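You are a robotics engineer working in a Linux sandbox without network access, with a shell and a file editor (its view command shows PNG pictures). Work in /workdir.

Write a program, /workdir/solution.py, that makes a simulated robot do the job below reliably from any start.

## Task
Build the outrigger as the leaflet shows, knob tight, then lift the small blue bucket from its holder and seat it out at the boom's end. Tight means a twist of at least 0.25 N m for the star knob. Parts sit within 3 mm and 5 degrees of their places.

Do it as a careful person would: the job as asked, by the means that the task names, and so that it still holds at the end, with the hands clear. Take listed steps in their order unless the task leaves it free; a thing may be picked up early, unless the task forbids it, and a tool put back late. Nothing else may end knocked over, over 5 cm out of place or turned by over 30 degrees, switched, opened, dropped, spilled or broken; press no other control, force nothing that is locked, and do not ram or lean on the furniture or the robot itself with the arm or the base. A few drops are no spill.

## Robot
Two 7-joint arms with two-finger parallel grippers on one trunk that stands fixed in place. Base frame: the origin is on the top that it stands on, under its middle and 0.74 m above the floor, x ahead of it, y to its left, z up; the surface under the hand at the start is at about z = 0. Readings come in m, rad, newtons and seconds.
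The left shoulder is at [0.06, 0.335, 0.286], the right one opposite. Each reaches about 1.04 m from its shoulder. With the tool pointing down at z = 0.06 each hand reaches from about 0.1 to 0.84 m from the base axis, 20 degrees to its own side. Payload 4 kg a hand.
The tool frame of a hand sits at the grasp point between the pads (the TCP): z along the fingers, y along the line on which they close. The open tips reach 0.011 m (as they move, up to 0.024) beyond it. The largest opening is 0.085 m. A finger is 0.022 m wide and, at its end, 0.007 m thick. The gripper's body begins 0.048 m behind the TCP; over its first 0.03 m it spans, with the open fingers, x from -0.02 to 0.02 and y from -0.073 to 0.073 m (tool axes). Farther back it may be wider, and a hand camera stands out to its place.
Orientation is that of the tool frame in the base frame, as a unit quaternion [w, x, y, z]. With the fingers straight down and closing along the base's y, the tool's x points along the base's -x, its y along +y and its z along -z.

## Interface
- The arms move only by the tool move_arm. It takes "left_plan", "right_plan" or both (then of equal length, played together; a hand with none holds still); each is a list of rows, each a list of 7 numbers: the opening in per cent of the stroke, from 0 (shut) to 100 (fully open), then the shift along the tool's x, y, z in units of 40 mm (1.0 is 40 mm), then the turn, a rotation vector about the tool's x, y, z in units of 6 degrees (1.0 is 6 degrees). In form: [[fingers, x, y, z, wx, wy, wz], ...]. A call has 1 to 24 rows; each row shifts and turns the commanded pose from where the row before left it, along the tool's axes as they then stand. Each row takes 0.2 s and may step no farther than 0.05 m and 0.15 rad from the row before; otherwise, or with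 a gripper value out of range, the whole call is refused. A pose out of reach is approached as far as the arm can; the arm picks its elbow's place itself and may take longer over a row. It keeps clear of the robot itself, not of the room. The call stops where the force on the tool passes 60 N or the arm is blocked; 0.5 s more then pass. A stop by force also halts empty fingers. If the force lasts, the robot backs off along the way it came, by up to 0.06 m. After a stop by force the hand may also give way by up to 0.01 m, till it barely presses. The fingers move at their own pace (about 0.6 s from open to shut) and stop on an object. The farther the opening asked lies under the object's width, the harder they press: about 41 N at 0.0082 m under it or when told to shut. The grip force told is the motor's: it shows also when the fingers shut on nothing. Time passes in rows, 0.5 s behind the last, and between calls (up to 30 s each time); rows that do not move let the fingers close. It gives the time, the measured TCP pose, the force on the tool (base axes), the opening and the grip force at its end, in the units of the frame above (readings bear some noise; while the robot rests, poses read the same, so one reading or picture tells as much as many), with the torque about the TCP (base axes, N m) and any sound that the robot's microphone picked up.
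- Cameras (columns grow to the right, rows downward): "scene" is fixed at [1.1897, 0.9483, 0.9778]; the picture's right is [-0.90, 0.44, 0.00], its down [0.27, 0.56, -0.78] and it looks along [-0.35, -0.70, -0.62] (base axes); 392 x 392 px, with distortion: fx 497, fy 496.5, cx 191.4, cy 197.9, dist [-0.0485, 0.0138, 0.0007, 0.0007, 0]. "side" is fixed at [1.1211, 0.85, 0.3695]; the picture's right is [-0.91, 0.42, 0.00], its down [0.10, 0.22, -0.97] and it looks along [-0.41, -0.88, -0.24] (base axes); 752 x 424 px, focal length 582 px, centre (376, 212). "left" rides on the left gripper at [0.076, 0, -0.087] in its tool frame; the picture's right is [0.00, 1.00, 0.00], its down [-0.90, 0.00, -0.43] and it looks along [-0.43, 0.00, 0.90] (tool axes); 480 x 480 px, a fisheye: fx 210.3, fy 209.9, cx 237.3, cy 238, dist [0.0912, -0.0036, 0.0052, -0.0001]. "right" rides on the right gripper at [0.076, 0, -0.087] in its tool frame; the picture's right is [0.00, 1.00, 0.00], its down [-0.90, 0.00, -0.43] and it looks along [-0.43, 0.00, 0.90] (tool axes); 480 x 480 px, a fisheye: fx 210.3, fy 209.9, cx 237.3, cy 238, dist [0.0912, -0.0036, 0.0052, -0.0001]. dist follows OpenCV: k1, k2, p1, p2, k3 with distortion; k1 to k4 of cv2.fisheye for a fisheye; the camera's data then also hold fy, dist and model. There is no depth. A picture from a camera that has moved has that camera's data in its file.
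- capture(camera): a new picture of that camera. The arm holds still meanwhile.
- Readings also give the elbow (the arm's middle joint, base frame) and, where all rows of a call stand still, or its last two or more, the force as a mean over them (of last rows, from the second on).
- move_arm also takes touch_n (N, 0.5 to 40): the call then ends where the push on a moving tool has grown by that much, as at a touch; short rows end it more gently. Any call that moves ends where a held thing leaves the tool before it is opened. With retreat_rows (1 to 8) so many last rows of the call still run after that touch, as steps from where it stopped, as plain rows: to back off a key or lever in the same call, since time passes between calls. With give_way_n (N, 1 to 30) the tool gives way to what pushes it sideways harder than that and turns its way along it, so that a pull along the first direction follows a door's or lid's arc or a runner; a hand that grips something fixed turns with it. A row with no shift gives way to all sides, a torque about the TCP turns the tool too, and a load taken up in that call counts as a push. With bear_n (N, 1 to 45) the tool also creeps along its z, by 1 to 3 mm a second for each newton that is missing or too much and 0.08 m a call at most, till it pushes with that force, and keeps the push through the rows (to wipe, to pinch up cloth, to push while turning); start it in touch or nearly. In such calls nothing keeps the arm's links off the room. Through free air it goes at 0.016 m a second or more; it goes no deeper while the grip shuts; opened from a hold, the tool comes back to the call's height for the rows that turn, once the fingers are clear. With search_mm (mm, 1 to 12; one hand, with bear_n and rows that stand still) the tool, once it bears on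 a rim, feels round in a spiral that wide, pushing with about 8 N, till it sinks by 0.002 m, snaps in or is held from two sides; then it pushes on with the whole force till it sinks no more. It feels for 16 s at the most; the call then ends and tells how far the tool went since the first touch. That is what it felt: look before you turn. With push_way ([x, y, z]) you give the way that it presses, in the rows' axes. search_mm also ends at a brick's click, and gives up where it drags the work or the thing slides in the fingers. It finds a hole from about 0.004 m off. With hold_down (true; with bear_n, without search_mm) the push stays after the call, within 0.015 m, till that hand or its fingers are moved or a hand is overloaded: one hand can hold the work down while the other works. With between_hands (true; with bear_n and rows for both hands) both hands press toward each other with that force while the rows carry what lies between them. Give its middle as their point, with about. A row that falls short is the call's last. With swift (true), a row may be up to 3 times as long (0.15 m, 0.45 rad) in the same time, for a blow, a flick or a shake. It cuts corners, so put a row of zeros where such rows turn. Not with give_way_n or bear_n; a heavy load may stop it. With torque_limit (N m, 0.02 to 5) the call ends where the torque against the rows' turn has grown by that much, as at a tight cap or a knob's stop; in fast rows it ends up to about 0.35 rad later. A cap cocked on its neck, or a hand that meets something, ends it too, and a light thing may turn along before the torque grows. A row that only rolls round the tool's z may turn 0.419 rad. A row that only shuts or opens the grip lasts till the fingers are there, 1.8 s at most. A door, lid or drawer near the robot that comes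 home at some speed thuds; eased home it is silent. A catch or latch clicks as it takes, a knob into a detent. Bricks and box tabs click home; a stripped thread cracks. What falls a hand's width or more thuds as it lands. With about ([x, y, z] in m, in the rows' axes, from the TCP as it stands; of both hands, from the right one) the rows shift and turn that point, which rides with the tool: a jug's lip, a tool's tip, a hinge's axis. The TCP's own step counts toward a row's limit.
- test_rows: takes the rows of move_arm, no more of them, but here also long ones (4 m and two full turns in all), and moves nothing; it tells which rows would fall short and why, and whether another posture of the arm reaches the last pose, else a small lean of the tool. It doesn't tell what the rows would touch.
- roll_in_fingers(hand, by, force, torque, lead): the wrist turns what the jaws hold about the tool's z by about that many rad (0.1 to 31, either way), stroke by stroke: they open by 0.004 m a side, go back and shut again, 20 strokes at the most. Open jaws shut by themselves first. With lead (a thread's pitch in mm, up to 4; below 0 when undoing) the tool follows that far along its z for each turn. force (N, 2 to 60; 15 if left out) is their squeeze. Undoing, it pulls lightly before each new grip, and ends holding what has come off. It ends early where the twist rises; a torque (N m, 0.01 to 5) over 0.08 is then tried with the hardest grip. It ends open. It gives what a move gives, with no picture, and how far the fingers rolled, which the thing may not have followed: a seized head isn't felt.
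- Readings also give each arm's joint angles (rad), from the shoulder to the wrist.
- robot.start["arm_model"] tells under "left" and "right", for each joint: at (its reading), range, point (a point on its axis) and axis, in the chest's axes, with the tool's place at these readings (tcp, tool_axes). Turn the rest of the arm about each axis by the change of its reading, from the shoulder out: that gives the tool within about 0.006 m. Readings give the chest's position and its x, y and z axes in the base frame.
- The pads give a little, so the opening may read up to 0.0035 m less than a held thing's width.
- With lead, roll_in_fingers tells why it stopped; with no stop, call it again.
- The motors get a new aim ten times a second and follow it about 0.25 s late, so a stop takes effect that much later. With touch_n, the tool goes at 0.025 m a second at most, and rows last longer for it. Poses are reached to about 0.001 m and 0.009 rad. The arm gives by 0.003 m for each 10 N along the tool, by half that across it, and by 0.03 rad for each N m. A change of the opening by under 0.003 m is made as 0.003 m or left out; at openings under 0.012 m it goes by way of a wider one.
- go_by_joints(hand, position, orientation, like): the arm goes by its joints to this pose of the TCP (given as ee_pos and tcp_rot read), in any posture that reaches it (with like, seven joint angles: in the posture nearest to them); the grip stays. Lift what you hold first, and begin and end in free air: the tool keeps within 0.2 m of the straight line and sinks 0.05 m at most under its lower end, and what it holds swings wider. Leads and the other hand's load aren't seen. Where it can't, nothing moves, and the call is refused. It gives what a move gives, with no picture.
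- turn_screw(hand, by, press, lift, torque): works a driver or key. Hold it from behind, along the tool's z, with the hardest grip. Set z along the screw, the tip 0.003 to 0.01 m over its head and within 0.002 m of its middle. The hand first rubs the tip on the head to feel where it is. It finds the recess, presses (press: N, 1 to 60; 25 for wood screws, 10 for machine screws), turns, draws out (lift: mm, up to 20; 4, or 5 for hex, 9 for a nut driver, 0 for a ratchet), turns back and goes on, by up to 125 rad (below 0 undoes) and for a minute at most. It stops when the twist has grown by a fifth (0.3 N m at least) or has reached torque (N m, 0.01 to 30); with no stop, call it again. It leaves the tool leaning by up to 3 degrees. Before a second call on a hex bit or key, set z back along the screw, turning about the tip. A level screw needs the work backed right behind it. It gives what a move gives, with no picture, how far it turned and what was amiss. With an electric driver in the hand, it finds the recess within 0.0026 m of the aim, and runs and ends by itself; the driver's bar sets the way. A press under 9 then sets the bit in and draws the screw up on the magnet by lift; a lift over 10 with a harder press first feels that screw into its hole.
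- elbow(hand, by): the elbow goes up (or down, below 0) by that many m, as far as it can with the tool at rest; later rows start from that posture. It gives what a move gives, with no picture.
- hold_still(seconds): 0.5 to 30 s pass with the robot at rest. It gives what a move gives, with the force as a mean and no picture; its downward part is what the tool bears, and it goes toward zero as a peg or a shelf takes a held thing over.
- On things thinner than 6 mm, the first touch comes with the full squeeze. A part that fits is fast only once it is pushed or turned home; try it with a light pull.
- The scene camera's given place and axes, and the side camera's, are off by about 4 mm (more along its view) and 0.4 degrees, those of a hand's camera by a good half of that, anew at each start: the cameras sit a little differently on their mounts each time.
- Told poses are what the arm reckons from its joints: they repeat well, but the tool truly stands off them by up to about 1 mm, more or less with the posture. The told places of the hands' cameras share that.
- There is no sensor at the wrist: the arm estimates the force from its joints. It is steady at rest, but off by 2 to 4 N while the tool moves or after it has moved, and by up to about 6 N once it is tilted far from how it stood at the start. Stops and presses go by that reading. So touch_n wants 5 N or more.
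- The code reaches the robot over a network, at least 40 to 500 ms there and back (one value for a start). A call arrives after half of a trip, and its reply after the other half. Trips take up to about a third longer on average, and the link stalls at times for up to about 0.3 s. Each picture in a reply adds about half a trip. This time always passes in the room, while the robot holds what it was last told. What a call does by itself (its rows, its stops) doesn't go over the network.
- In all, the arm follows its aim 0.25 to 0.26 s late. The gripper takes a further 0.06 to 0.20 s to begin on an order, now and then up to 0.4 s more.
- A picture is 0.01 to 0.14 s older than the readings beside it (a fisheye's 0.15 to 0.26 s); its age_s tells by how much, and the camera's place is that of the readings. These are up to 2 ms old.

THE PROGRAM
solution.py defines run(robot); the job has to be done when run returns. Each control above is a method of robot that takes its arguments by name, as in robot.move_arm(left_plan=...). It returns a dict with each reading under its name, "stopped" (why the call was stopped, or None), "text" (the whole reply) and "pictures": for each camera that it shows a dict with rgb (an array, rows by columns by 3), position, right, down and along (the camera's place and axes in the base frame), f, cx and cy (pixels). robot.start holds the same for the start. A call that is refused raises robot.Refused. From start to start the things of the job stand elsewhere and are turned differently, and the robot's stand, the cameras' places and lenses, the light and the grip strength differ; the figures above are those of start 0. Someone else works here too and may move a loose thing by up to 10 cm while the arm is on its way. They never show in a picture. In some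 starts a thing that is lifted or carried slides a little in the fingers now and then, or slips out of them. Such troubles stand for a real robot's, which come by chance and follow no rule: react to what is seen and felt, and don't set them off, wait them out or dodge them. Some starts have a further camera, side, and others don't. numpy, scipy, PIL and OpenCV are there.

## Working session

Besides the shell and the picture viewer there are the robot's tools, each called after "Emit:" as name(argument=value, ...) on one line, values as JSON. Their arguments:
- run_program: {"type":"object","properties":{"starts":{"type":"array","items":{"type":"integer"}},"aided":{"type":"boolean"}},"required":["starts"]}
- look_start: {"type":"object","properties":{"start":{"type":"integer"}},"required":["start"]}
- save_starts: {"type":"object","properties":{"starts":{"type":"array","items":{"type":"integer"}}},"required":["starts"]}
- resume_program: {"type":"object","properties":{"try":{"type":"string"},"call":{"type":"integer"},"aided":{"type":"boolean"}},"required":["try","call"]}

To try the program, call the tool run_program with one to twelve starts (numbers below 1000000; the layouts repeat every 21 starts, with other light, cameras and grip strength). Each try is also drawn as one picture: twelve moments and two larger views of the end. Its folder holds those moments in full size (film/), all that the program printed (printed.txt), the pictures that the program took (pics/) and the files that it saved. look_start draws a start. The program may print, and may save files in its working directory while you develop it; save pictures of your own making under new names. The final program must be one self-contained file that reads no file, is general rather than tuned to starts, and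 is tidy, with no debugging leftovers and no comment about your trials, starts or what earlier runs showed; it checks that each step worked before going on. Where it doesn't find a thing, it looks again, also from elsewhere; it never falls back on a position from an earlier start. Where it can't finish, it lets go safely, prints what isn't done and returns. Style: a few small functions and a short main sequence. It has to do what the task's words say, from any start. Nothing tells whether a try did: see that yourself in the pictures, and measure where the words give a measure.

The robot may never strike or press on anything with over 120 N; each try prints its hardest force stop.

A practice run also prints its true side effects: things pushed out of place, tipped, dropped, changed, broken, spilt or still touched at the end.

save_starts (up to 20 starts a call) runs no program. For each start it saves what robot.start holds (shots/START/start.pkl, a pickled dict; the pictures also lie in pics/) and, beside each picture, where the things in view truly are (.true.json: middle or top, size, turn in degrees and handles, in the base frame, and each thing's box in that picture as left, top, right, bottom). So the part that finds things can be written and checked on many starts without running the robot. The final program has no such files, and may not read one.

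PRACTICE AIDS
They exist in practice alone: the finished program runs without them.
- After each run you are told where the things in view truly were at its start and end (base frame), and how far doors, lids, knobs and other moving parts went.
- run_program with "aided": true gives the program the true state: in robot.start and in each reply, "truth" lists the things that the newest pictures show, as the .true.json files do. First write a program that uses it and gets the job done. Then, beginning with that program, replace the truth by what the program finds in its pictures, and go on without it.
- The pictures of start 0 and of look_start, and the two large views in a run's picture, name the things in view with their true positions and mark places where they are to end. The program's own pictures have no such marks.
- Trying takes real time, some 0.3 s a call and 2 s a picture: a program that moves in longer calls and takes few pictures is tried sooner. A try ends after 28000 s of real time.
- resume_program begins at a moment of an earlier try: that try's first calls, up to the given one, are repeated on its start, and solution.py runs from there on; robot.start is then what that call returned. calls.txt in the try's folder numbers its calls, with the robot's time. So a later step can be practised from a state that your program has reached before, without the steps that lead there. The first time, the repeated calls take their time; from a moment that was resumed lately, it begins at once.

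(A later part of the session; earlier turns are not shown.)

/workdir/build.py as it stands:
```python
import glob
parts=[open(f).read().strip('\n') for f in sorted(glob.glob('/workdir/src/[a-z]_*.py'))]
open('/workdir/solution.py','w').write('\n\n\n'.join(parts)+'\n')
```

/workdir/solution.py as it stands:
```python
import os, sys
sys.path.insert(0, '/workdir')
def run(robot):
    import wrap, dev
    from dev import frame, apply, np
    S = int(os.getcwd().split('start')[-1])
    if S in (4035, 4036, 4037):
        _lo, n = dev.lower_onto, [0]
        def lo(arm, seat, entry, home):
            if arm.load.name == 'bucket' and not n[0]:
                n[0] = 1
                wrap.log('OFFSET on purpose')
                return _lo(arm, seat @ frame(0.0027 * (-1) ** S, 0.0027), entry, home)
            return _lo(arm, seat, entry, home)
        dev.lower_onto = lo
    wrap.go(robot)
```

Emit:
run_program(starts=[4035,4036,4037,3005,4038,4039,4040,4041,4042,4043,4044,4045], aided=true)

```text
start 4035: the program ran to its end; ended at 742 s after 248 calls; force stops 0; side effects: none; picture: runs/043_start4035/film.png
truly, at the start (base frame, m): riser block middle [0.697, -0.186, 0.016], turned 89.0 degrees; boom middle [0.805, -0.271, 0.013], turned -90.0 degrees; carrier cross middle [0.53, 0.248, 0.024], turned 109.0 degrees; small bucket middle [0.557, -0.474, 0.082], turned 87.0 degrees; guide sleeve middle [0.753, -0.27, 0.029], turned 175.0 degrees; guide sleeve middle [0.763, 0.174, 0.039], turned -42.0 degrees; guide sleeve middle [0.705, 0.296, 0.029], turned -45.0 degrees; guide sleeve middle [0.603, 0.081, 0.029], turned -117.0 degrees; star knob middle [0.787, -0.514, 0.009], turned 133.0 degrees; outrigger leaflet middle [0.34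, -0.253, 0.133], turned 88.0 degrees; small bucket handle middle [0.611, -0.477, 0.109], turned to -25.0 degrees (shut -25.0, open 205.0); small bucket holder middle [0.557, -0.474, 0.03], turned 87.0 degrees; calculator middle [0.31, 0.35, 0.01], turned 104.0 degrees
truly, at the end (base frame, m): riser block middle [0.605, -0.22, 0.028], turned 90.0 degrees; boom middle [0.605, -0.15, 0.056], turned 90.0 degrees; carrier cross middle [0.606, -0.015, 0.08], turned 89.0 degrees; small bucket middle [0.607, -0.015, 0.138], turned 90.0 degrees; guide sleeve middle [0.606, -0.09, 0.099], turned -165.0 degrees; guide sleeve middle [0.681, -0.016, 0.099], turned -63.0 degrees; guide sleeve middle [0.533, -0.015, 0.099], turned -85.0 degrees; guide sleeve middle [0.607, 0.059, 0.099], turned -169.0 degrees; star knob middle [0.605, -0.265, 0.065], turned 123.0 degrees; small bucket handle middle [0.661, -0.015, 0.165], turned to -25.0 degrees (shut -25.0, open 205.0); outrigger leaflet middle [0.34, -0.253, 0.133], turned 88.0 degrees; calculator middle [0.31, 0.35, 0.01], turned 104.0 degrees; peg strip middle [0.773, 0.102, 0.013], turned 115.0 degrees
truly, parts that move: small bucket handle turns from -25 (shut) to 205 (open) degrees: -25 at the start, -25 to -25 on the way, -25 at the end; light switch rocker turns from -7 (shut) to 7 (open) degrees: 7 at the start, 7 to 7 on the way, 7 at the end
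Looking again: the bucket is not on its seat.
The outrigger is built, the knob is tight and the bucket is seated.

start 4036: the program ran to its end; ended at 778 s after 237 calls; force stops 0; side effects: none; picture: runs/043_start4036/film.png
truly, at the start (base frame, m): riser block middle [0.348, 0.035, 0.016], turned 18.0 degrees; boom middle [0.64, 0.058, 0.013], turned -37.0 degrees; carrier cross middle [0.164, 0.17, 0.024], turned -58.0 degrees; small bucket middle [0.652, -0.293, 0.082], turned 135.0 degrees; guide sleeve middle [0.487, 0.17, 0.029], turned 169.0 degrees; guide sleeve middle [0.438, 0.339, 0.029], turned -80.0 degrees; guide sleeve middle [0.517, 0.199, 0.029], turned 95.0 degrees; guide sleeve middle [0.318, 0.216, 0.029], turned -23.0 degrees; star knob middle [0.668, -0.09, 0.009], turned -169.0 degrees; outrigger leaflet middle [0.271, -0.229, 0.133], turned 128.0 degrees; small bucket handle middle [0.69, -0.255, 0.109], turned to -25.0 degrees (shut -25.0, open 205.0); peg strip middle [0.368, 0.311, 0.013], turned 135.0 degrees; small bucket holder middle [0.652, -0.293, 0.03], turned 135.0 degrees
truly, at the end (base frame, m): riser block middle [0.513, -0.081, 0.028], turned -45.0 degrees; boom middle [0.463, -0.032, 0.056], turned 135.0 degrees; carrier cross middle [0.368, 0.063, 0.08], turned -134.0 degrees; small bucket middle [0.368, 0.063, 0.138], turned 135.0 degrees; guide sleeve middle [0.421, 0.011, 0.099], turned 164.0 degrees; guide sleeve middle [0.42, 0.116, 0.099], turned -115.0 degrees; guide sleeve middle [0.315, 0.114, 0.099], turned 72.0 degrees; guide sleeve middle [0.316, 0.01, 0.099], turned -27.0 degrees; star knob middle [0.544, -0.113, 0.065], turned 158.0 degrees; small bucket handle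 middle [0.406, 0.102, 0.165], turned to -25.0 degrees (shut -25.0, open 205.0); outrigger leaflet middle [0.271, -0.229, 0.133], turned 128.0 degrees; peg strip middle [0.368, 0.311, 0.013], turned 135.0 degrees; small bucket holder middle [0.652, -0.293, 0.03], turned 135.0 degrees; mug middle [0.615, -0.601, 0.048], turned -25.0 degrees
truly, parts that move: small bucket handle turns from -25 (shut) to 205 (open) degrees: -25 at the start, -25 to -25 on the way, -25 at the end; light switch rocker turns from -7 (shut) to 7 (open) degrees: 7 at the start, 7 to 7 on the way, 7 at the end
Looking again: the bucket is not on its seat.
The outrigger is built, the knob is tight and the bucket is seated.

start 4037: the program ran to its end; ended at 758 s after 223 calls; force stops 0; side effects: none; picture: runs/043_start4037/film.png
truly, at the start (base frame, m): riser block middle [0.485, -0.046, 0.016], turned 93.0 degrees; boom middle [0.501, -0.333, 0.013], turned 48.0 degrees; carrier cross middle [0.672, 0.118, 0.024], turned 125.0 degrees; small bucket middle [0.217, -0.436, 0.082], turned 31.0 degrees; guide sleeve middle [0.436, -0.231, 0.029], turned 49.0 degrees; guide sleeve middle [0.866, 0.047, 0.029], turned 149.0 degrees; guide sleeve middle [0.621, -0.3, 0.029], turned -180.0 degrees; guide sleeve middle [0.522, -0.207, 0.029], turned 26.0 degrees; star knob middle [0.371, -0.493, 0.009], turned -27.0 degrees; small bucket handle middle [0.245, -0.482, 0.109], turned to -25.0 degrees (shut -25.0, open 205.0); small bucket holder middle [0.217, -0.436, 0.03], turned 31.0 degrees; outrigger leaflet middle [0.236, -0.009, 0.133], turned 46.0 degrees
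truly, at the end (base frame, m): riser block middle [0.343, -0.23, 0.028], turned 45.0 degrees; boom middle [0.393, -0.18, 0.056], turned 45.0 degrees; carrier cross middle [0.488, -0.085, 0.08], turned 135.0 degrees; small bucket middle [0.488, -0.084, 0.138], turned 13.0 degrees; guide sleeve middle [0.436, -0.033, 0.099], turned 62.0 degrees; guide sleeve middle [0.54, -0.137, 0.099], turned 125.0 degrees; guide sleeve middle [0.54, -0.033, 0.099], turned -145.0 degrees; guide sleeve middle [0.436, -0.137, 0.099], turned 41.0 degrees; star knob middle [0.311, -0.262, 0.065], turned -16.0 degrees; small bucket handle middle [0.5, -0.137, 0.165], turned to -25.0 degrees (shut -25.0, open 205.0); outrigger leaflet middle [0.236, -0.009, 0.133], turned 46.0 degrees; calculator middle [0.537, 0.382, 0.01], turned 59.0 degrees; peg strip middle [0.735, -0.085, 0.013], turned 45.0 degrees
truly, parts that move: small bucket handle turns from -25 (shut) to 205 (open) degrees: -25 at the start, -25 to -25 on the way, -25 at the end; light switch rocker turns from -7 (shut) to 7 (open) degrees: 7 at the start, 7 to 7 on the way, 7 at the end
Looking again: the bucket is not on its seat.
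The outrigger is built, the knob is tight and the bucket is seated.

start 3005: the program ran to its end; ended at 738 s after 214 calls; force stops 0; side effects: none; picture: runs/043_start3005/film.png
truly, at the start (base frame, m): riser block middle [0.527, 0.1, 0.016], turned 137.0 degrees; boom middle [0.632, 0.121, 0.013], turned 134.0 degrees; carrier cross middle [0.173, 0.174, 0.024], turned 124.0 degrees; small bucket middle [0.734, -0.201, 0.082], turned 132.0 degrees; guide sleeve middle [0.307, 0.373, 0.039], turned -77.0 degrees; guide sleeve middle [0.467, 0.251, 0.029], turned -11.0 degrees; guide sleeve middle [0.424, 0.05, 0.029], turned -127.0 degrees; guide sleeve middle [0.27, 0.085, 0.029], turned -41.0 degrees; star knob middle [0.833, -0.105, 0.009], turned -83.0 degrees; peg strip middle [0.344, 0.336, 0.013], turned 125.0 degrees; outrigger leaflet middle [0.331, -0.302, 0.133], turned 120.0 degrees
truly, at the end (base frame, m): riser block middle [0.513, -0.081, 0.028], turned 135.0 degrees; boom middle [0.463, -0.032, 0.056], turned 135.0 degrees; carrier cross middle [0.367, 0.062, 0.08], turned 45.0 degrees; small bucket middle [0.368, 0.063, 0.138], turned 134.0 degrees; guide sleeve middle [0.315, 0.01, 0.099], turned -140.0 degrees; guide sleeve middle [0.419, 0.115, 0.099], turned -35.0 degrees; guide sleeve middle [0.42, 0.01, 0.099], turned -133.0 degrees; guide sleeve middle [0.315, 0.115, 0.099], turned -47.0 degrees; star knob middle [0.544, -0.113, 0.065], turned -148.0 degrees; small bucket handle middle [0.407, 0.1, 0.165], turned to -25.0 degrees (shut -25.0, open 205.0); peg strip middle [0.344, 0.336, 0.013], turned 125.0 degrees; outrigger leaflet middle [0.331, -0.302, 0.133], turned 120.0 degrees
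truly, parts that move: small bucket handle turns from -25 (shut) to 205 (open) degrees: -25 at the start, -25 to -25 on the way, -25 at the end
The outrigger is built, the knob is tight and the bucket is seated.

start 4038: the program ran to its end; ended at 1980 s after 552 calls; force stops 0; side effects: none; picture: runs/043_start4038/film.png
truly, at the start (base frame, m): riser block middle [0.732, -0.142, 0.016], turned 71.0 degrees; boom middle [0.817, -0.232, 0.013], turned 91.0 degrees; carrier cross middle [0.601, 0.186, 0.024], turned 51.0 degrees; small bucket middle [0.677, -0.428, 0.082], turned 92.0 degrees; guide sleeve middle [0.676, -0.262, 0.008], turned 63.0 degrees; guide sleeve middle [0.548, -0.037, 0.029], turned -43.0 degrees; guide sleeve middle [0.762, 0.26, 0.039], turned -37.0 degrees; guide sleeve middle [0.727, 0.349, 0.029], turned 134.0 degrees; star knob middle [0.834, -0.527, 0.009], turned 153.0 degrees; outrigger leaflet middle [0.408, -0.222, 0.133], turned 89.0 degrees; small bucket handle middle [0.732, -0.426, 0.109], turned to -25.0 degrees (shut -25.0, open 205.0); small bucket holder middle [0.677, -0.428, 0.03], turned 92.0 degrees; calculator middle [0.31, 0.35, 0.01], turned 104.0 degrees
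truly, at the end (base frame, m): riser block middle [0.605, -0.22, 0.028], turned 90.0 degrees; boom middle [0.605, -0.15, 0.056], turned 90.0 degrees; carrier cross middle [0.606, -0.015, 0.08], turned -89.0 degrees; small bucket middle [0.607, -0.017, 0.138], turned 90.0 degrees; guide sleeve middle [0.532, -0.016, 0.099], turned -152.0 degrees; guide sleeve middle [0.607, -0.088, 0.099], turned 97.0 degrees; guide sleeve middle [0.605, 0.059, 0.099], turned -176.0 degrees; guide sleeve middle [0.679, -0.014, 0.099], turned 106.0 degrees; star knob middle [0.605, -0.265, 0.065], turned 162.0 degrees; small bucket handle middle [0.661, -0.017, 0.165], turned to -25.0 degrees (shut -25.0, open 205.0); outrigger leaflet middle [0.377, -0.228, 0.133], turned 95.0 degrees; peg strip middle [0.771, 0.167, 0.013], turned 84.0 degrees
truly, parts that move: small bucket handle turns from -25 (shut) to 205 (open) degrees: -25 at the start, -25 to -25 on the way, -25 at the end; light switch rocker turns from -7 (shut) to 7 (open) degrees: 7 at the start, 7 to 7 on the way, 7 at the end
Looking again: the held thing left the tool.
Looking again: the held thing left the tool.
Looking again: the held thing left the tool.
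Looking again: the fingers met something on their way down.
Looking again: there is no clear way for the left arm.
Looking again: the held thing left the tool.
Looking again: there is no clear way for the right arm.
Looking again: there is no clear way for the right arm.
Looking again: the fingers met something on their way down.
Looking again: there is no clear way for the right arm.
The outrigger is built, the knob is tight and the bucket is seated.

start 4039: the program ran to its end; ended at 732 s after 243 calls; force stops 0; side effects: none; picture: runs/043_start4039/film.png
truly, at the start (base frame, m): riser block middle [0.711, -0.28, 0.016], turned 80.0 degrees; boom middle [0.783, -0.136, 0.013], turned 90.0 degrees; carrier cross middle [0.585, 0.184, 0.024], turned 150.0 degrees; small bucket middle [0.622, -0.496, 0.082], turned 97.0 degrees; guide sleeve middle [0.551, -0.042, 0.029], turned 111.0 degrees; guide sleeve middle [0.713, -0.039, 0.029], turned -97.0 degrees; guide sleeve middle [0.591, 0.01, 0.029], turned 29.0 degrees; guide sleeve middle [0.511, -0.098, 0.029], turned 165.0 degrees; star knob middle [0.76, -0.455, 0.009], turned -86.0 degrees; outrigger leaflet middle [0.339, -0.24, 0.133], turned 82.0 degrees; small bucket handle middle [0.676, -0.489, 0.109], turned to -25.0 degrees (shut -25.0, open 205.0); peg strip middle [0.78, 0.16, 0.013], turned 90.0 degrees; small bucket holder middle [0.622, -0.496, 0.03], turned 97.0 degrees
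truly, at the end (base frame, m): riser block middle [0.605, -0.22, 0.028], turned 90.0 degrees; boom middle [0.605, -0.149, 0.056], turned 90.0 degrees; carrier cross middle [0.605, -0.015, 0.08], turned -180.0 degrees; small bucket middle [0.606, -0.015, 0.138], turned 89.0 degrees; guide sleeve middle [0.532, -0.015, 0.099], turned 109.0 degrees; guide sleeve middle [0.68, -0.015, 0.099], turned -37.0 degrees; guide sleeve middle [0.605, 0.059, 0.099], turned 33.0 degrees; guide sleeve middle [0.606, -0.089, 0.099], turned 156.0 degrees; star knob middle [0.605, -0.265, 0.065], turned -98.0 degrees; small bucket handle middle [0.661, -0.016, 0.165], turned to -25.0 degrees (shut -25.0, open 205.0); outrigger leaflet middle [0.339, -0.24, 0.133], turned 82.0 degrees; peg strip middle [0.78, 0.16, 0.013], turned 90.0 degrees
truly, parts that move: small bucket handle turns from -25 (shut) to 205 (open) degrees: -25 at the start, -25 to -25 on the way, -25 at the end; light switch rocker turns from -7 (shut) to 7 (open) degrees: 7 at the start, 7 to 7 on the way, 7 at the end
Looking again: the right arm fell short.
The outrigger is built, the knob is tight and the bucket is seated.

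start 4040: the program ran to its end; ended at 767 s after 229 calls; force stops 0; side effects: none; picture: runs/043_start4040/film.png
truly, at the start (base frame, m): riser block middle [0.415, -0.557, 0.016], turned 104.0 degrees; boom middle [0.386, -0.791, 0.013], turned 42.0 degrees; carrier cross middle [0.545, -0.412, 0.024], turned -44.0 degrees; small bucket middle [0.036, -0.793, 0.082], turned 30.0 degrees; guide sleeve middle [0.292, -0.641, 0.041], turned 92.0 degrees; guide sleeve middle [0.754, -0.406, 0.029], turned 135.0 degrees; guide sleeve middle [0.645, -0.32, 0.029], turned -129.0 degrees; guide sleeve middle [0.798, -0.458, 0.029], turned 68.0 degrees; star knob middle [0.239, -0.802, 0.009], turned -37.0 degrees; outrigger leaflet middle [0.178, -0.458, 0.133], turned 44.0 degrees; calculator middle [0.467, -0.042, 0.01], turned 59.0 degrees
truly, at the end (base frame, m): riser block middle [0.273, -0.654, 0.028], turned 45.0 degrees; boom middle [0.322, -0.604, 0.056], turned 45.0 degrees; carrier cross middle [0.417, -0.508, 0.08], turned -45.0 degrees; small bucket middle [0.417, -0.509, 0.138], turned 44.0 degrees; guide sleeve middle [0.365, -0.456, 0.099], turned 177.0 degrees; guide sleeve middle [0.365, -0.561, 0.099], turned 112.0 degrees; guide sleeve middle [0.47, -0.456, 0.099], turned -145.0 degrees; guide sleeve middle [0.469, -0.561, 0.099], turned 51.0 degrees; star knob middle [0.241, -0.686, 0.065], turned -74.0 degrees; small bucket handle middle [0.455, -0.547, 0.165], turned to -25.0 degrees (shut -25.0, open 205.0); outrigger leaflet middle [0.178, -0.458, 0.133], turned 44.0 degrees; peg strip middle [0.665, -0.509, 0.013], turned 45.0 degrees; calculator middle [0.467, -0.042, 0.01], turned 59.0 degrees; tray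 middle [-0.007, 0.191, 0.013], turned -135.0 degrees
truly, parts that move: small bucket handle turns from -25 (shut) to 205 (open) degrees: -25 at the start, -25 to -25 on the way, -25 at the end; light switch rocker turns from -7 (shut) to 7 (open) degrees: 7 at the start, 7 to 7 on the way, 7 at the end
Looking again: the held thing left the tool.
The outrigger is built, the knob is tight and the bucket is seated.

start 4041: the program ran to its end; ended at 778 s after 249 calls; force stops 0; side effects: none; picture: runs/043_start4041/film.png
truly, at the start (base frame, m): riser block middle [0.571, 0.011, 0.016], turned 148.0 degrees; boom middle [0.64, 0.082, 0.013], turned 140.0 degrees; carrier cross middle [0.239, 0.12, 0.024], turned -34.0 degrees; small bucket middle [0.694, -0.275, 0.082], turned 132.0 degrees; guide sleeve middle [0.464, -0.014, 0.041], turned -16.0 degrees; guide sleeve middle [0.389, 0.094, 0.029], turned 121.0 degrees; guide sleeve middle [0.396, 0.356, 0.029], turned -157.0 degrees; guide sleeve middle [0.495, 0.212, 0.029], turned 142.0 degrees; star knob middle [0.767, -0.133, 0.009], turned 107.0 degrees; outrigger leaflet middle [0.326, -0.269, 0.133], turned 136.0 degrees; peg strip middle [0.368, 0.311, 0.013], turned 135.0 degrees
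truly, at the end (base frame, m): riser block middle [0.513, -0.081, 0.028], turned 135.0 degrees; boom middle [0.463, -0.032, 0.056], turned 135.0 degrees; carrier cross middle [0.368, 0.064, 0.08], turned -45.0 degrees; small bucket middle [0.368, 0.064, 0.138], turned 134.0 degrees; guide sleeve middle [0.421, 0.116, 0.099], turned -21.0 degrees; guide sleeve middle [0.316, 0.012, 0.099], turned 106.0 degrees; guide sleeve middle [0.42, 0.011, 0.099], turned 159.0 degrees; guide sleeve middle [0.316, 0.116, 0.099], turned 126.0 degrees; star knob middle [0.544, -0.113, 0.065], turned 67.0 degrees; small bucket handle middle [0.407, 0.101, 0.165], turned to -25.0 degrees (shut -25.0, open 205.0); outrigger leaflet middle [0.326, -0.269, 0.133], turned 136.0 degrees; peg strip middle [0.368, 0.311, 0.013], turned 135.0 degrees
truly, parts that move: small bucket handle turns from -25 (shut) to 205 (open) degrees: -25 at the start, -25 to -25 on the way, -25 at the end; light switch rocker turns from -7 (shut) to 7 (open) degrees: 7 at the start, 7 to 7 on the way, 7 at the end
Looking again: the riser is not where it was.
The outrigger is built, the knob is tight and the bucket is seated.

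start 4042: the program ran to its end; ended at 638 s after 200 calls; force stops 0; side effects: none; picture: runs/043_start4042/film.png
truly, at the start (base frame, m): riser block middle [0.242, -0.289, 0.016], turned 0.0 degrees; boom middle [0.389, -0.401, 0.013], turned -3.0 degrees; carrier cross middle [0.718, -0.185, 0.024], turned 88.0 degrees; small bucket middle [0.005, -0.163, 0.082], turned -7.0 degrees; guide sleeve middle [0.379, -0.283, 0.029], turned 172.0 degrees; guide sleeve middle [0.54, -0.191, 0.029], turned -33.0 degrees; guide sleeve middle [0.535, -0.147, 0.029], turned -40.0 degrees; guide sleeve middle [0.527, -0.274, 0.029], turned 131.0 degrees; star knob middle [0.17, -0.392, 0.009], turned 106.0 degrees; outrigger leaflet middle [0.29, 0.065, 0.133], turned -2.0 degrees; calculator middle [0.85, 0.09, 0.01], turned 14.0 degrees
truly, at the end (base frame, m): riser block middle [0.281, -0.205, 0.028], turned 0.0 degrees; boom middle [0.349, -0.205, 0.056], turned 0.0 degrees; carrier cross middle [0.485, -0.205, 0.08], turned 179.0 degrees; small bucket middle [0.485, -0.206, 0.138], turned 0.0 degrees; guide sleeve middle [0.559, -0.207, 0.099], turned 180.0 degrees; guide sleeve middle [0.486, -0.131, 0.099], turned -51.0 degrees; guide sleeve middle [0.483, -0.28, 0.099], turned -24.0 degrees; guide sleeve middle [0.411, -0.204, 0.099], turned 150.0 degrees; star knob middle [0.235, -0.205, 0.065], turned 99.0 degrees; small bucket handle middle [0.485, -0.261, 0.165], turned to -25.0 degrees (shut -25.0, open 205.0); peg strip middle [0.66, -0.38, 0.013], turned 0.0 degrees; outrigger leaflet middle [0.29, 0.065, 0.133], turned -2.0 degrees
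truly, parts that move: small bucket handle turns from -25 (shut) to 205 (open) degrees: -25 at the start, -25 to -25 on the way, -25 at the end
The outrigger is built, the knob is tight and the bucket is seated.

start 4043: the program ran to its end; ended at 897 s after 293 calls; force stops 0; side effects: none; picture: runs/043_start4043/film.png
truly, at the start (base frame, m): riser block middle [0.597, -0.015, 0.016], turned 142.0 degrees; boom middle [0.65, 0.03, 0.013], turned 133.0 degrees; carrier cross middle [0.153, 0.177, 0.024], turned -72.0 degrees; small bucket middle [0.694, -0.273, 0.082], turned 153.0 degrees; guide sleeve middle [0.372, 0.047, 0.029], turned -164.0 degrees; guide sleeve middle [0.256, 0.345, 0.029], turned -46.0 degrees; guide sleeve middle [0.48, 0.078, 0.029], turned 2.0 degrees; guide sleeve middle [0.49, 0.155, 0.029], turned 102.0 degrees; star knob middle [0.808, -0.141, 0.009], turned -111.0 degrees; outrigger leaflet middle [0.315, -0.277, 0.133], turned 140.0 degrees; peg strip middle [0.368, 0.311, 0.013], turned 135.0 degrees; small bucket handle middle [0.719, -0.224, 0.109], turned to -25.0 degrees (shut -25.0, open 205.0); small bucket holder middle [0.694, -0.273, 0.03], turned 153.0 degrees
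truly, at the end (base frame, m): riser block middle [0.512, -0.081, 0.028], turned 135.0 degrees; boom middle [0.463, -0.032, 0.056], turned 135.0 degrees; carrier cross middle [0.367, 0.064, 0.08], turned 135.0 degrees; small bucket middle [0.367, 0.065, 0.138], turned 134.0 degrees; guide sleeve middle [0.315, 0.116, 0.099], turned -168.0 degrees; guide sleeve middle [0.315, 0.011, 0.099], turned -150.0 degrees; guide sleeve middle [0.42, 0.116, 0.099], turned -1.0 degrees; guide sleeve middle [0.419, 0.012, 0.099], turned 96.0 degrees; star knob middle [0.544, -0.113, 0.065], turned -146.0 degrees; small bucket handle middle [0.406, 0.103, 0.165], turned to -25.0 degrees (shut -25.0, open 205.0); outrigger leaflet middle [0.315, -0.277, 0.133], turned 140.0 degrees; peg strip middle [0.368, 0.311, 0.013], turned 135.0 degrees
truly, parts that move: small bucket handle turns from -25 (shut) to 205 (open) degrees: -25 at the start, -25 to -25 on the way, -25 at the end; light switch rocker turns from -7 (shut) to 7 (open) degrees: 7 at the start, 7 to 7 on the way, 7 at the end
Looking again: the held thing left the tool.
Looking again: the held thing left the tool.
The outrigger is built, the knob is tight and the bucket is seated.

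start 4044: the program ran to its end; ended at 705 s after 216 calls; force stops 0; side effects: none; picture: runs/043_start4044/film.png
truly, at the start (base frame, m): riser block middle [0.443, -0.152, 0.016], turned -56.0 degrees; boom middle [0.606, 0.012, 0.013], turned -50.0 degrees; carrier cross middle [0.298, 0.124, 0.024], turned -42.0 degrees; small bucket middle [0.682, -0.31, 0.082], turned 129.0 degrees; guide sleeve middle [0.279, 0.439, 0.029], turned -73.0 degrees; guide sleeve middle [0.321, 0.263, 0.029], turned 152.0 degrees; guide sleeve middle [0.447, 0.198, 0.029], turned -178.0 degrees; guide sleeve middle [0.149, 0.091, 0.029], turned -140.0 degrees; star knob middle [0.748, -0.141, 0.009], turned 99.0 degrees; outrigger leaflet middle [0.257, -0.208, 0.133], turned 137.0 degrees; peg strip middle [0.368, 0.311, 0.013], turned 135.0 degrees; small bucket handle middle [0.725, -0.276, 0.109], turned to -25.0 degrees (shut -25.0, open 205.0); small bucket holder middle [0.682, -0.31, 0.03], turned 129.0 degrees
truly, at the end (base frame, m): riser block middle [0.513, -0.082, 0.028], turned -45.0 degrees; boom middle [0.463, -0.032, 0.056], turned 135.0 degrees; carrier cross middle [0.367, 0.063, 0.08], turned -45.0 degrees; small bucket middle [0.368, 0.064, 0.138], turned 134.0 degrees; guide sleeve middle [0.42, 0.011, 0.099], turned -118.0 degrees; guide sleeve middle [0.315, 0.115, 0.099], turned 146.0 degrees; guide sleeve middle [0.315, 0.011, 0.099], turned 167.0 degrees; guide sleeve middle [0.42, 0.116, 0.099], turned -164.0 degrees; star knob middle [0.544, -0.113, 0.065], turned 83.0 degrees; small bucket handle middle [0.407, 0.102, 0.165], turned to -25.0 degrees (shut -25.0, open 205.0); outrigger leaflet middle [0.257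, -0.208, 0.133], turned 137.0 degrees; peg strip middle [0.368, 0.311, 0.013], turned 135.0 degrees
truly, parts that move: small bucket handle turns from -25 (shut) to 205 (open) degrees: -25 at the start, -25 to -25 on the way, -25 at the end; light switch rocker turns from -7 (shut) to 7 (open) degrees: 7 at the start, 7 to 7 on the way, 7 at the end
The outrigger is built, the knob is tight and the bucket is seated.

start 4045: the program ran to its end; ended at 756 s after 244 calls; force stops 0; side effects: none; picture: runs/043_start4045/film.png
truly, at the start (base frame, m): riser block middle [0.634, -0.075, 0.016], turned -40.0 degrees; boom middle [0.826, -0.167, 0.013], turned 86.0 degrees; carrier cross middle [0.613, 0.303, 0.024], turned -107.0 degrees; small bucket middle [0.717, -0.488, 0.082], turned 54.0 degrees; guide sleeve middle [0.744, -0.149, 0.029], turned 148.0 degrees; guide sleeve middle [0.743, -0.034, 0.029], turned -169.0 degrees; guide sleeve middle [0.51, 0.126, 0.029], turned 110.0 degrees; guide sleeve middle [0.611, 0.048, 0.029], turned 154.0 degrees; star knob middle [0.734, -0.285, 0.009], turned -52.0 degrees; outrigger leaflet middle [0.385, -0.213, 0.133], turned 103.0 degrees; calculator middle [0.31, 0.35, 0.01], turned 104.0 degrees; small bucket handle middle [0.761, -0.52, 0.109], turned to -25.0 degrees (shut -25.0, open 205.0); small bucket holder middle [0.717, -0.488, 0.03], turned 54.0 degrees
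truly, at the end (base frame, m): riser block middle [0.605, -0.22, 0.028], turned -90.0 degrees; boom middle [0.605, -0.15, 0.056], turned 90.0 degrees; carrier cross middle [0.605, -0.015, 0.08], turned -89.0 degrees; small bucket middle [0.604, -0.015, 0.138], turned 91.0 degrees; guide sleeve middle [0.606, -0.089, 0.099], turned 158.0 degrees; guide sleeve middle [0.679, -0.014, 0.099], turned -159.0 degrees; guide sleeve middle [0.604, 0.059, 0.099], turned 102.0 degrees; guide sleeve middle [0.531, -0.016, 0.099], turned -153.0 degrees; star knob middle [0.605, -0.265, 0.065], turned -92.0 degrees; small bucket handle middle [0.658, -0.014, 0.165], turned to -25.0 degrees (shut -25.0, open 205.0); outrigger leaflet middle [0.385, -0.213, 0.133], turned 103.0 degrees; calculator middle [0.31, 0.35, 0.01], turned 104.0 degrees; peg strip middle [0.78, 0.16, 0.013], turned 90.0 degrees
truly, parts that move: small bucket handle turns from -25 (shut) to 205 (open) degrees: -25 at the start, -25 to -25 on the way, -25 at the end; light switch rocker turns from -7 (shut) to 7 (open) degrees: 7 at the start, 7 to 7 on the way, 7 at the end
Looking again: the held thing left the tool.
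The outrigger is built, the knob is tight and the bucket is seated.
```

```bash
cd /workdir; python3 build.py; grep -vE "^  #" runs/043_start4038/log.txt | sed 's/\[[0-9.]*s\]//; s/\. / /g; s/\.\]/]/g; s/  */ /g' | cut -c1-260 | grep -vE "^refit.*(plate|strip)|^hold" | head -90
```

```text
find_plate [ 602.88 -220.02 -0 -0 -0 89.73] 
refit[1] sleeve share 0.84 moved [-0 -0 0.2 -0.1 -0 -0 ] at [-55.2 -96.5 7.9 -48.8 80.1 48.8] ERR [ 0.6 -0.1 -0.1]
survey 5 views; plate [ 605.41 -219.43 -0 -0 -0 89.97]; plate* [0, 0, 0, 0]; leaflet [-2, 198, 0, -1]; bucket [-208, -72, 14, 4]; holder [-208, -72, 0, 4]; strip [387, -163, 0, -6]; cross [406, 6, 0, -39]; knob [-307, -228, 0, -54]; boom [-12, -211, 0, 1]; ris
plan_step riser right cost 0.4 pick [ 11.68 0.67 0.03 59.09 -10 0 ] place [ 5.68 0.55 0.04 84.3 -10 -0 ] 
refit[2] riser share 0.91 moved [ 0.3 -1.3 -0 -0 -0 -0.1] at [ 77.5 -126.9 0 0 -0 -19.3] ERR [-0 -0.3 -0 ]
refit[6] riser share 0.82 moved [ 0.4 0.1 -0 0 0 -0.2] at [ 0.4 0.1 12 0 0 -0.2] ERR [ 1 -0.3 -0 ]
fit_part === riser DONE [ 0.4 0.1 12 0 0 -0.2] 
plan_step boom right cost 5.4 pick [ 8.12 0.71 0.03 -97.54 -0 9 ] place [ 20.36 0.53 0.07 -110.39 -0 9 ] 
refit[7] boom share 0.98 moved [ 0.7 -0.6 -0 -0 -0 -0.1] at [ -11.6 -211.4 0 0 -0 0.5] ERR [ 0.9 0.2 -0.5]
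refit[10] boom share 0.99 moved [-0.8 0.1 -0 -0 -0 -0 ] at [281.8 67.3 0 0 -0 90 ] ERR [ 0.4 0.7 -0.5]
set_aside boom True 
plan_step boom right cost 1.1 pick [ 43.13 0.57 0.03 -43.18 -10 0 ] place [ 23.74 0.6 0.07 -113.77 -10 0 ] 
refit[11] boom share 1.00 moved [-0.2 0.1 -0 0 -0 -0 ] at [281.7 67.1 0 0 -0 90 ] ERR [ 0.3 0.5 -0.5]
settle right 
refit[15] boom share 0.95 moved [ 0.1 0.1 -0 0 -0 -0.1] at [70.5 0.3 44 0 -0 -0.2] ERR [ 0 -0.2 -0.5]
fit_part === boom DONE [70.5 0.3 44 0 -0 -0.2] 
plan_step knob right cost 0.7 pick [-15.02 0.69 0.03 5.45 -20 0 ] place [ 7.33 0.44 0.09 -2.36 -20 -0 ] 
refit[16] knob share 0.87 moved [ 0.3 -0.3 0 -0 0 -1.9] at [-307 -228.4 0 0 -0 -56.5] ERR [0.4 0.3 0 ]
fit_part TROUBLE the held thing left the tool
refit[18] knob share 0.33 moved [-0.2 0.6 0 -0 -0 -0 ] at [-45.2 0.6 63.3 -0 -0 -0 ] ERR [ 56.3 206.2 63.3]
fallen[19] knob 3 views share 0.91 [-102 -206 9] tilt 0 slopes [0 0] up TRUE tilt 0 err [ 0 -0 -0]
fallen[20] knob 3 views share 1.00 [-101 -206 9] tilt 0 slopes [-0 0] up TRUE tilt 0 err [0 0 0]
refit[21] sleeve share 0.88 moved [ 0 0.7 0.3 0.4 -0 0 ] at [-55.6 -96.1 7.9 -48.8 80.1 48.8] ERR [ 0.3 0.2 -0.1]
survey 5 views; plate [ 605.41 -219.43 -0 -0 -0 89.97]; plate* [0, 0, 0, 0]; boom* [70, 0, 44, 0]; riser* [0, 0, 12, 0]; leaflet [-2, 198, 0, -1]; bucket [-208, -72, 14, 3]; holder [-208, -72, 0, 3]; strip [387, -163, 0, -6]; cross [406, 6, 0, -39]; knob [-101
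plan_step knob right cost 0.6 pick [ 0.76 0.69 0.03 -0.89 -10 -0 ] place [ 4.83 0.5 0.09 20.14 -10 -0 ] 
refit[22] knob share 0.89 moved [-0.1 -0.1 0 0 -0 -0.5] at [-101.4 -205.8 0 0 -0 14.4] ERR [ 0.1 -0.2 0 ]
refit[26] knob share 0.88 moved [ 0.6 0.1 -0 0 -0 0.4] at [-44.9 0.3 63.3 0 0 40.5] ERR [ 0.6 -0.1 0.3]
fit_part === knob DONE [-44.9 0.3 63.3 0 0 40.5] 
tighten === DONE 
refit[27] sleeve share 0.95 moved [ 0.4 -0.5 -0 -0 0 0.8] at [182.8 57.1 0 0 0 -88 ] ERR [ 0.4 -0.4 -0 ]
set_aside TROUBLE the held thing left the tool
fit_part TROUBLE the held thing left the tool
refit[29] cross share 0.12 moved [-0.3 0.1 -0 -0 -0 1.2] at [205.2 -0.1 56 0 -0 1 ] ERR [-200.3 -4.7 56 ]
refit[30] sleeve share 0.88 moved [ 0 0.6 -0.3 0.1 -0 -0 ] at [-55.6 -96.2 7.9 -48.9 80 48.9] ERR [ 0.2 0.2 -0.1]
survey 5 views; plate [ 605.41 -219.43 -0 -0 -0 89.97]; plate* [0, 0, 0, 0]; boom* [70, 0, 44, 0]; riser* [0, 0, 12, 0]; knob* [-45, 0, 56, 40]; leaflet [-113, 310, 0, -91]; bucket [-208, -72, 14, 3]; holder [-208, -72, 0, 3]; strip [387, -163, 0, -6]; cross [
refit[31] sleeve share 0.91 moved [-0.3 -0.7 -0 0 0 -0.4] at [182.7 57.9 0 0 -0 -89.9] ERR [ 0.3 0.4 -0 ]
set_aside TROUBLE the held thing left the tool
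fit_part TROUBLE the held thing left the tool
refit[33] cross share 0.11 moved [-0.3 0.1 -0 -0 -0 0.4] at [205.2 -0.1 56 0 -0 0.1] ERR [-200.2 -4.7 56 ]
refit[35] sleeve share 0.84 moved [-0 0.2 0.1 -0.2 -0 -0 ] at [-55.7 -96.5 7.9 -48.8 80.1 48.8] ERR [ 0.2 -0.1 -0.1]
refit[36] sleeve share 0.81 moved [ 0 -1.1 0 -1.1 0 -0 ] at [149.8 82.6 7.9 -6.2 89.8 6.2] ERR [ 0.2 0.1 -0.1]
refit[37] sleeve share 0.96 moved [-0.1 0.5 0 -0 -0 0 ] at [ 479 -155.1 10 0 -0 -90.2] ERR [-0.5 1.3 0 ]
survey 5 views; plate [ 605.41 -219.43 -0 -0 -0 89.97]; plate* [0, 0, 0, 0]; boom* [70, 0, 44, 0]; riser* [0, 0, 12, 0]; knob* [-45, 0, 56, 40]; leaflet [-113, 310, 0, -91]; bucket [-208, -72, 14, 3]; holder [-208, -72, 0, 3]; strip [387, -164, 0, -6]; cross [
refit[38] sleeve share 0.75 moved [-0 0.1 -0 0.4 -0 -0 ] at [149.8 82.7 7.9 -5.9 89.9 5.9] ERR [ 0.1 0 -0.1]
set_aside TROUBLE the fingers met something on their way down
fit_part TROUBLE the fingers met something on their way down
refit[39] cross share 0.11 moved [-0.8 -0.1 -0 -0 -0 0.6] at [204.7 -0.4 56 0 -0 0.3] ERR [-200.7 -5 56 ]
refit[40] sleeve share 0.88 moved [-0 -0 0.2 0.2 -0 -0 ] at [-55.5 -96.3 7.9 -48.8 80.1 48.8] ERR [ 0.3 0.1 -0.1]
refit[41] sleeve share 1.00 moved [0 0 0 0.1 0 0 ] at [149.8 82.8 7.9 -6.1 89.8 6.1] ERR [ 0.2 0.2 -0.1]
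survey 5 views; plate [ 605.41 -219.43 -0 -0 -0 89.97]; plate* [0, 0, 0, 0]; boom* [70, 0, 44, 0]; riser* [0, 0, 12, 0]; knob* [-45, 0, 56, 40]; leaflet [-118, 313, 0, -90]; bucket [-208, -72, 14, 3]; holder [-208, -72, 0, 3]; strip [386, -164, 0, -6]; cross [
refit[42] sleeve share 0.86 moved [ 0 -0.2 -0.2 0.2 0 -0 ] at [149.7 82.6 7.9 -6 89.9 6 ] ERR [ 0 -0.1 -0.1]
refit[45] sleeve share 0.92 moved [-0.9 0.4 -0 0 -0 0.3] at [ 138.7 94.4 0 0 0 -179.7] ERR [ 0.3 -0.1 -0 ]
set_aside sleeve True 
plan_step cross left cost 0.0 pick [-12.89 0.52 0.03 -25.86 -0 0 ] place [-34.47 0.61 0.08 34.21 -0 -0 ] 
fit_part TROUBLE there is no clear way for the left arm
refit[46] leaflet share 0.16 moved [ 8.7 10.7 0 0 -0 3.9] at [-152.5 207.4 0 0 -0 -14 ]
refit[47] leaflet share 0.38 moved [ -4.2 -9 0 -0 0 177.1] at [-235.4 209.1 0 -0 -0 155.1]
refit[48] leaflet share 0.37 moved [ -28.1 3.7 -0 0 0 -176.1] at [-225.7 238.3 0 0 -0 -38 ]
refit[49] leaflet share 0.82 moved [ 0 -4.9 0 -0 0 -172.7] at [-111.6 208.7 0 0 -0 1.4]
refit[50] leaflet share 1.00 moved [53.7 29 0 -0 -0 7.4] at [-11.7 211.2 0 0 -0 1.4]
refit[51] leaflet share 0.49 moved [ 1.5 -10.1 -0 0 -0 172.1] at [-286.5 225.9 0 -0 -0 150.1]
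refit[52] leaflet share 0.00 moved [0 0 0 0 0 0] at [-280.1 291.8 0 0 -0 -50 ]
refit[53] leaflet share 0.27 moved [-13.9 3.8 -0 -0 -0 1.6] at [-130 130.8 0 -0 -0 131.6]
refit[54] leaflet share 1.00 moved [ 5.7 28 0 -0 -0 7.4] at [-11.5 211.2 0 0 -0 1.4]
refit[55] leaflet share 0.26 moved [ -3.3 -22.4 0 -0 -0 -10.8] at [-205.7 306.9 0 -0 -0 95.2]
refit[56] leaflet share 1.00 moved [ 65.4 -16.5 0 -0 0 -172.6] at [-11.4 211.2 0 0 -0 1.4]
refit[57] bucket share 0.09 moved [-0.4 0 0.1 -0 -0.5 -0 ] at [-260.6 59.5 80 -34.3 106.9 -106.9] ERR [-12.4 75.9 -2 ]
refit[58] bucket share 0.03 moved [ 0.8 -0 0.7 0 0.9 -0 ] at [-260.4 57.4 92 86.5 29.2 29.2] ERR [-10.6 75 10 ]
refit[59] bucket share 0.43 moved [0.4 0 1.9 0 1.2 0 ] at [-258.2 52.1 80 -26.4 112.6 -112.6] ERR [-19.5 62.9 -2 ]
refit[60] bucket share 0.50 moved [ 3.4 -0 5.5 0 1.4 0 ] at [-252.2 49.9 92 87.9 22.9 22.9] ERR [-10.4 62.2 10 ]
refit[61] bucket share 0.39 moved [-2.3 0 1.6 -0 -2.1 0 ] at [-253 57.9 80 -23.4 114.6 -114.6] ERR [-17.8 67 -2 ]
refit[62] bucket share 0.00 moved [ 0 0 0 -0 -0 -0] at [-255.7 58.6 92 88.9 16.4 16.4] ERR [-22.9 66.8 10 ]
refit[63] bucket share 0.00 moved [ 0 0 0 -0 0 0] at [-246.7 35.3 0 0 0 -142.9] ERR [-38.2 106.9 -14 ]
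refit[64] bucket share 0.00 moved [ 0 -0 0 0 0 -0] at [-246.7 35.3 0 0 -0 37.1] ERR [-38.2 106.9 -14 ]
refit[65] bucket share 0.00 moved [-0 0 -0 -0 0 0] at [-246.7 35.3 0 0 0 -151.1] ERR [-38.2 106.9 -14 ]
refit[66] bucket share 0.00 moved [ 0 0 0 0 -0 -0] at [-246.7 35.3 0 0 -0 28.9] ERR [-38.2 106.9 -14 ]
refit[67] bucket share 0.00 moved [-0 0 0 -0 0 -0] at [-246.7 35.3 0 0 0 -159.1] ERR [-38.2 106.9 -14 ]
refit[68] bucket share 0.00 moved [ 0 -0 0 0 0 -0] at [-246.7 35.3 0 0 -0 20.9] ERR [-38.2 106.9 -14 ]
refit[69] bucket share 0.00 moved [ 0 0 0 -0 0 0] at [-231.7 15.3 92 35.5 -106 -106 ] ERR [-64.1 141.3 10 ]
refit[70] bucket share 0.00 moved [ 0 0 0 0 -0 0] at [-231.7 15.3 80 -86.6 -29 29 ] ERR [-64.1 141.3 -2 ]
refit[71] bucket share 0.00 moved [ 0 0 -0 0 -0 0] at [-234.7 13.4 92 28.6 -111.1 -111.1] ERR [-59 144.6 10 ]
refit[72] bucket share 0.00 moved [ 0 0 -0 -0 -0 0] at [-234.7 13.4 80 -87.9 -22.7 22.7] ERR [-59 144.6 -2 ]
refit[73] bucket share 0.00 moved [ 0 0 0 -0 0 0] at [-237.5 11.7 92 20.9 -116.1 -116.1] ERR [-52.7 147.1 10 ]
refit[74] bucket share 0.00 moved [ 0 0 0 -0 0 0] at [-237.4 11.7 80 -89 -16 16 ] ERR [-52.7 147.1 -2 ]
refit[75] bucket share 0.00 moved [-0 -0 0 0 -0 -0] at [-248.1 22.3 136 -59.5 169.9 0 ] ERR [-39.6 94 -14 ]
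refit[76] bucket share 0.00 moved [ 0.1 0.1 0 -0 0 -0 ] at [-247.9 22.4 136 -169.9 -59.5 -0 ] ERR [-39.4 94.1 -14 ]
refit[77] bucket share 0.00 moved [ 0 0 0 -0 0 -0] at [-247 39 136 -46.4 173.9 0 ] ERR [-38.5 110.7 -14 ]
refit[78] bucket share 0.00 moved [-0 0 0 -0 0 0] at [-247 39.3 136 -173.6 -47.5 -0 ] ERR [-38.5 111 -14 ]
refit[79] bucket share 0.03 moved [-15.3 -7 0 0 -0 -0 ] at [-216.3 25 136 -31.8 177.2 0 ] ERR [ -7.7 96.7 -14 ]
refit[80] bucket share 0.00 moved [ 3 2.3 0 -0 0 -0 ] at [-235.2 28.4 136 -177.5 -29.7 -0 ] ERR [-26.7 100.1 -14 ]
```

```bash
cd /workdir; f(){ sed 's/\[[0-9.]*s\]//; s/\. / /g; s/\.\]/]/g; s/  */ /g' | cut -c1-220; }; grep -vE "^  #" runs/043_start4037/log.txt | tail -17 | f; echo; grep -B7 "fell short" runs/043_start4039/log.txt | f
```

```text
hold[43] bucket moved [ 1.5 1.9 -0.1 0.4 -0.3 0.3] w 9.3 ERR [ 0.1 0.5 -1 ]
refit[44] cross share 0.76 moved [-0.9 0.2 0 0 -0 -0.1] at [204.9 -0.2 56 0 0 -0.1] ERR [ 0.1 0.7 -0 ]
OFFSET on purpose
refit[45] bucket share 0.80 moved [-1.8 3.6 0 -0 0 0 ] at [203.1 3.4 70 -0 0 -0.1] ERR [ 0.5 0.8 -0 ]
fit_part TROUBLE the bucket is not on its seat
refit[46] bucket share 0.99 moved [-3.9 3.1 0 -0 -0 -0 ] at [201.8 2.7 70 0 0 0 ] ERR [-0.8 0.1 -0 ]
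fallen[47] bucket 3 views share 0.90 [201 2 94] tilt 1 slopes [0 0] up TRUE tilt 0 err [-1 -1 -1]
fallen[48] bucket 3 views share 0.96 [202 3 95] tilt 0 slopes [ 0 -0] up TRUE tilt 0 err [-1 -0 -0]
survey 5 views; plate [ 342.73 -229.29 -0 0 0 45.06]; plate* [0, 0, 0, 0]; holder [-234, -56, 0, -11]; cross* [206, 0, 56, 0]; knob* [-46, 0, 56, 34]; boom* [71, 0, 44, 0]; riser* [0, 0, 12, 0]; sleeve* [130, -1, 70, -30
plan_step bucket right cost 0.0 pick [41.48 0.41 0.2 35.89 0.11 -8.04] place [44.1 0.48 0.2 0.96 0 -8.5 ] 
refit[49] bucket share 0.88 moved [-0.2 0.6 -0 0 -0 -0.2] at [201.2 3.7 70 0.4 0.2 32.1] ERR [-1 0.7 -0 ]
hold[50] bucket moved [-0.5 3.1 -2.5 1 0.2 0 ] w 10.7 ERR [-0.8 0.2 -0 ]
hold[51] bucket moved [ 0.7 -0.9 -0.7 -0.6 -0.2 0.1] w 10.7 ERR [-0.4 -0.7 -0.3]
refit[52] cross share 0.83 moved [-0.9 -0.5 0 0 -0 -0.3] at [204.8 -0.8 56 0 0 -0.2] ERR [ 0.1 0.1 -0 ]
refit[53] bucket share 0.93 moved [ 0.2 1.6 0 -0 0 -0.1] at [205.1 0.8 70 -0 0 -0.3] ERR [-0.4 1 -0 ]
fit_part === bucket DONE [205.1 0.8 70 -0 0 -0.3] 
END calls 223 t 757 wall 793

hold[21] knob moved [-0.3 0.4 -0.3 0.8 0.6 0 ] w 39.4 ERR [ 0 -0.2 -0.4]
refit[22] plate share 0.79 moved [ 0.5 -0.4 -0 -0 0 -0 ] at [ 0.5 -0.4 -0 -0 0 -0 ]
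 #103 t242 move_arm {'right_plan': 7, 'touch_n': 12} p[ 605 -264.6 113.7] F[ 0.3 -0.3 0.7] w39.4 
 #104 t244 move_arm {'right_plan': 7, 'touch_n': 8} p[ 604.8 -264.8 102.4] F[0.8 0.6 0.4] w39.4 stopped in row 4 (right hand): TOUCH 
 #105 t262 move_arm {'right_plan': 4, 'bear_n': 8, 'search_mm': 4, 'push_way': [-0.11, 0.0, 0.99]} p[ 603.3 -265.2 89.8] F[ 0.2 -12.4 9.4] w38.6 ['the right tool went since the first touch: [-0.0005, 0.0, -0.0005]']
 #106 t264 move_arm {'right_plan': 4} p[ 603.3 -265.4 89.8] F[-0.4 -0.6 1.6] w57.7 
 #107 t266 move_arm {'right_plan': 7} p[ 600.1 -255.1 109.3] F[-0.5 -0.6 1 ] w58.1 
fit_part TROUBLE the right arm fell short
```

```bash
cd /workdir; f(){ sed 's/\[[0-9.]*s\]//; s/\. / /g; s/\.\]/]/g; s/  */ /g' | cut -c1-220; }; grep -B24 -A8 "fell short" runs/043_start4039/log.txt | f | head -19;  grep -A6 "fell short" runs/043_start4039/log.txt | f; grep -c "fell short" runs/0[34]*/log.txt | grep -v ":0"; for d in $(grep -l "fell short" runs/03[6-9]*/log.txt runs/04*/log.txt); do echo $d; grep -B3 "fit_part TROUBLE.*fell short" $d | f | cut -c1-150; done
```

```text
 #88 t210 move_arm {'right_plan': 6, 'touch_n': 10} p[ 605.7 -215.9 73.8] F[-2.3 -1.5 9.5] w33.9 
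 #89 t212 move_arm {'right_plan': 6} p[ 605.6 -215.9 73.8] F[ 1.9 -0.1 8.2] w33.9 
 #90 t214 move_arm {'right_plan': 4} p[ 605.6 -216 73.8] F[ 0.8 -1 0.4] w52.3 
 #91 t216 move_arm {'right_plan': 7} p[ 603.4 -216.5 93.9] F[ 1.6 -0.8 0.1] w52.3 
 #92 t218 move_arm {'right_plan': 8} p[ 603.6 -215.7 124.1] F[ 0 -0.8 1.2] w52.3 
settle right 
refit[18] boom share 0.91 moved [-0.5 -0.2 -0 0 -0 0.1] at [70.2 0.2 44 0 0 0.1] ERR [-0.5 -0.5 -0.5]
fit_part === boom DONE [70.2 0.2 44 0 0 0.1] 
plan_step knob right cost 0.9 pick [-9.97 0.68 0.03 -2.78 -5 0 ] place [ 6.92 0.52 0.09 -1.91 -5 -0 ] 
 #94 t225 move_arm {'right_plan': 22} p[ 758.9 -454.2 78.7] F[0.4 0 1.4] w58.5 
refit[19] knob share 0.86 moved [ 0.1 -0.1 0 0 -0 -3.3] at [-234.9 -154.5 0 0 -0 -56.1] ERR [ 0.4 -0.3 0 ]
 #96 t227 move_arm {'right_plan': 7} p[ 759.2 -454.2 52.4] F[0.4 0.1 1 ] w58.5 
 #97 t229 move_arm {'right_plan': 7, 'touch_n': 10} p[ 759.2 -453.9 27 ] F[ 0.4 -0.3 1.5] w58.5 
 #98 t231 move_arm {'right_plan': 4} p[ 759.3 -454 27.1] F[ 0.6 -0.4 1.6] w39.4 
 #99 t234 move_arm {'right_plan': 7} p[ 759.3 -454 47 ] F[ 0.3 -1.3 -0.4] w39.4 
hold[20] knob moved [-0.1 0.2 -0.2 0.4 0.3 0 ] w 39.4 ERR [-0.4 -0.4 -0.7]
 #101 t239 move_arm {'right_plan': 22} p[ 603.2 -265.1 132.6] F[0.3 0.3 1.1] w39.4 
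hold[21] knob moved [-0.3 0.4 -0.3 0.8 0.6 0 ] w 39.4 ERR [ 0 -0.2 -0.4]
refit[22] plate share 0.79 moved [ 0.5 -0.4 -0 -0 0 -0 ] at [ 0.5 -0.4 -0 -0 0 -0 ]
fit_part TROUBLE the right arm fell short
 #108 t269 move_arm {'right_plan': 12} p[ 600.9 -256 200.3] F[ 1.5 -0.4 1 ] w57.7 
 #109 t272 move_arm {'right_plan': 9} p[ 535.9 -273.3 246.8] F[ 0.7 -0.6 0.3] w57.7 
refit[23] knob share 1.00 moved [-0 0.5 0 -0 -0 20.8] at [-45 0.5 63.3 -0 -0 20.8] ERR [ 0.3 -0.2 0.3]
 #111 t275 move_arm {'right_plan': 13} p[ 616.7 -427.8 319.2] F[ 0 -0.8 0.6] w57.7 
 #113 t279 move_arm {'right_plan': 12} p[ 638.3 -195.4 320.4] F[ 0.3 -0.4 1.1] w57.7 
 #115 t283 move_arm {'left_plan': 14} p[602.2 88.4 319.6] F[-1 2.8 -0.9] w33.5 
runs/033_start1010/log.txt:1
runs/040_start4001/log.txt:1
runs/040_start4008/log.txt:1
runs/043_start4039/log.txt:1
runs/040_start4001/log.txt
 #91 t260 move_arm {'right_plan': 4, 'bear_n': 8, 'search_mm': 4, 'push_way': [-0.35, 0.0, 0.94]} p[ 539.7 -114.1 91.5] F[-8.7 10.7 8.1] w38.9 ['the r
 #92 t262 move_arm {'right_plan': 4} p[ 539.7 -114 91.4] F[ 0.8 -0.5 0.1] w57.7 
 #93 t265 move_arm {'right_plan': 7} p[ 543.5 -123 112.9] F[-0.4 -0.4 -1.1] w57.7 
fit_part TROUBLE the right arm fell short
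runs/040_start4008/log.txt
 #144 t502 move_arm {'left_plan': 6, 'touch_n': 8} p[558.8 -15.7 80.9] F[1.6 7.3 9.2] w23.9 
 #145 t505 move_arm {'left_plan': 4} p[558.9 -15.6 81.1] F[-2.4 0.3 0.1] w42.4 
 #146 t507 move_arm {'left_plan': 7} p[553.9 -19.6 99 ] F[-0.9 1.8 -1.3] w42.4 
fit_part TROUBLE the left arm fell short
runs/043_start4039/log.txt
 #105 t262 move_arm {'right_plan': 4, 'bear_n': 8, 'search_mm': 4, 'push_way': [-0.11, 0.0, 0.99]} p[ 603.3 -265.2 89.8] F[ 0.2 -12.4 9.4] w38.6 ['the
 #106 t264 move_arm {'right_plan': 4} p[ 603.3 -265.4 89.8] F[-0.4 -0.6 1.6] w57.7 
 #107 t266 move_arm {'right_plan': 7} p[ 600.1 -255.1 109.3] F[-0.5 -0.6 1 ] w58.1 
fit_part TROUBLE the right arm fell short
```

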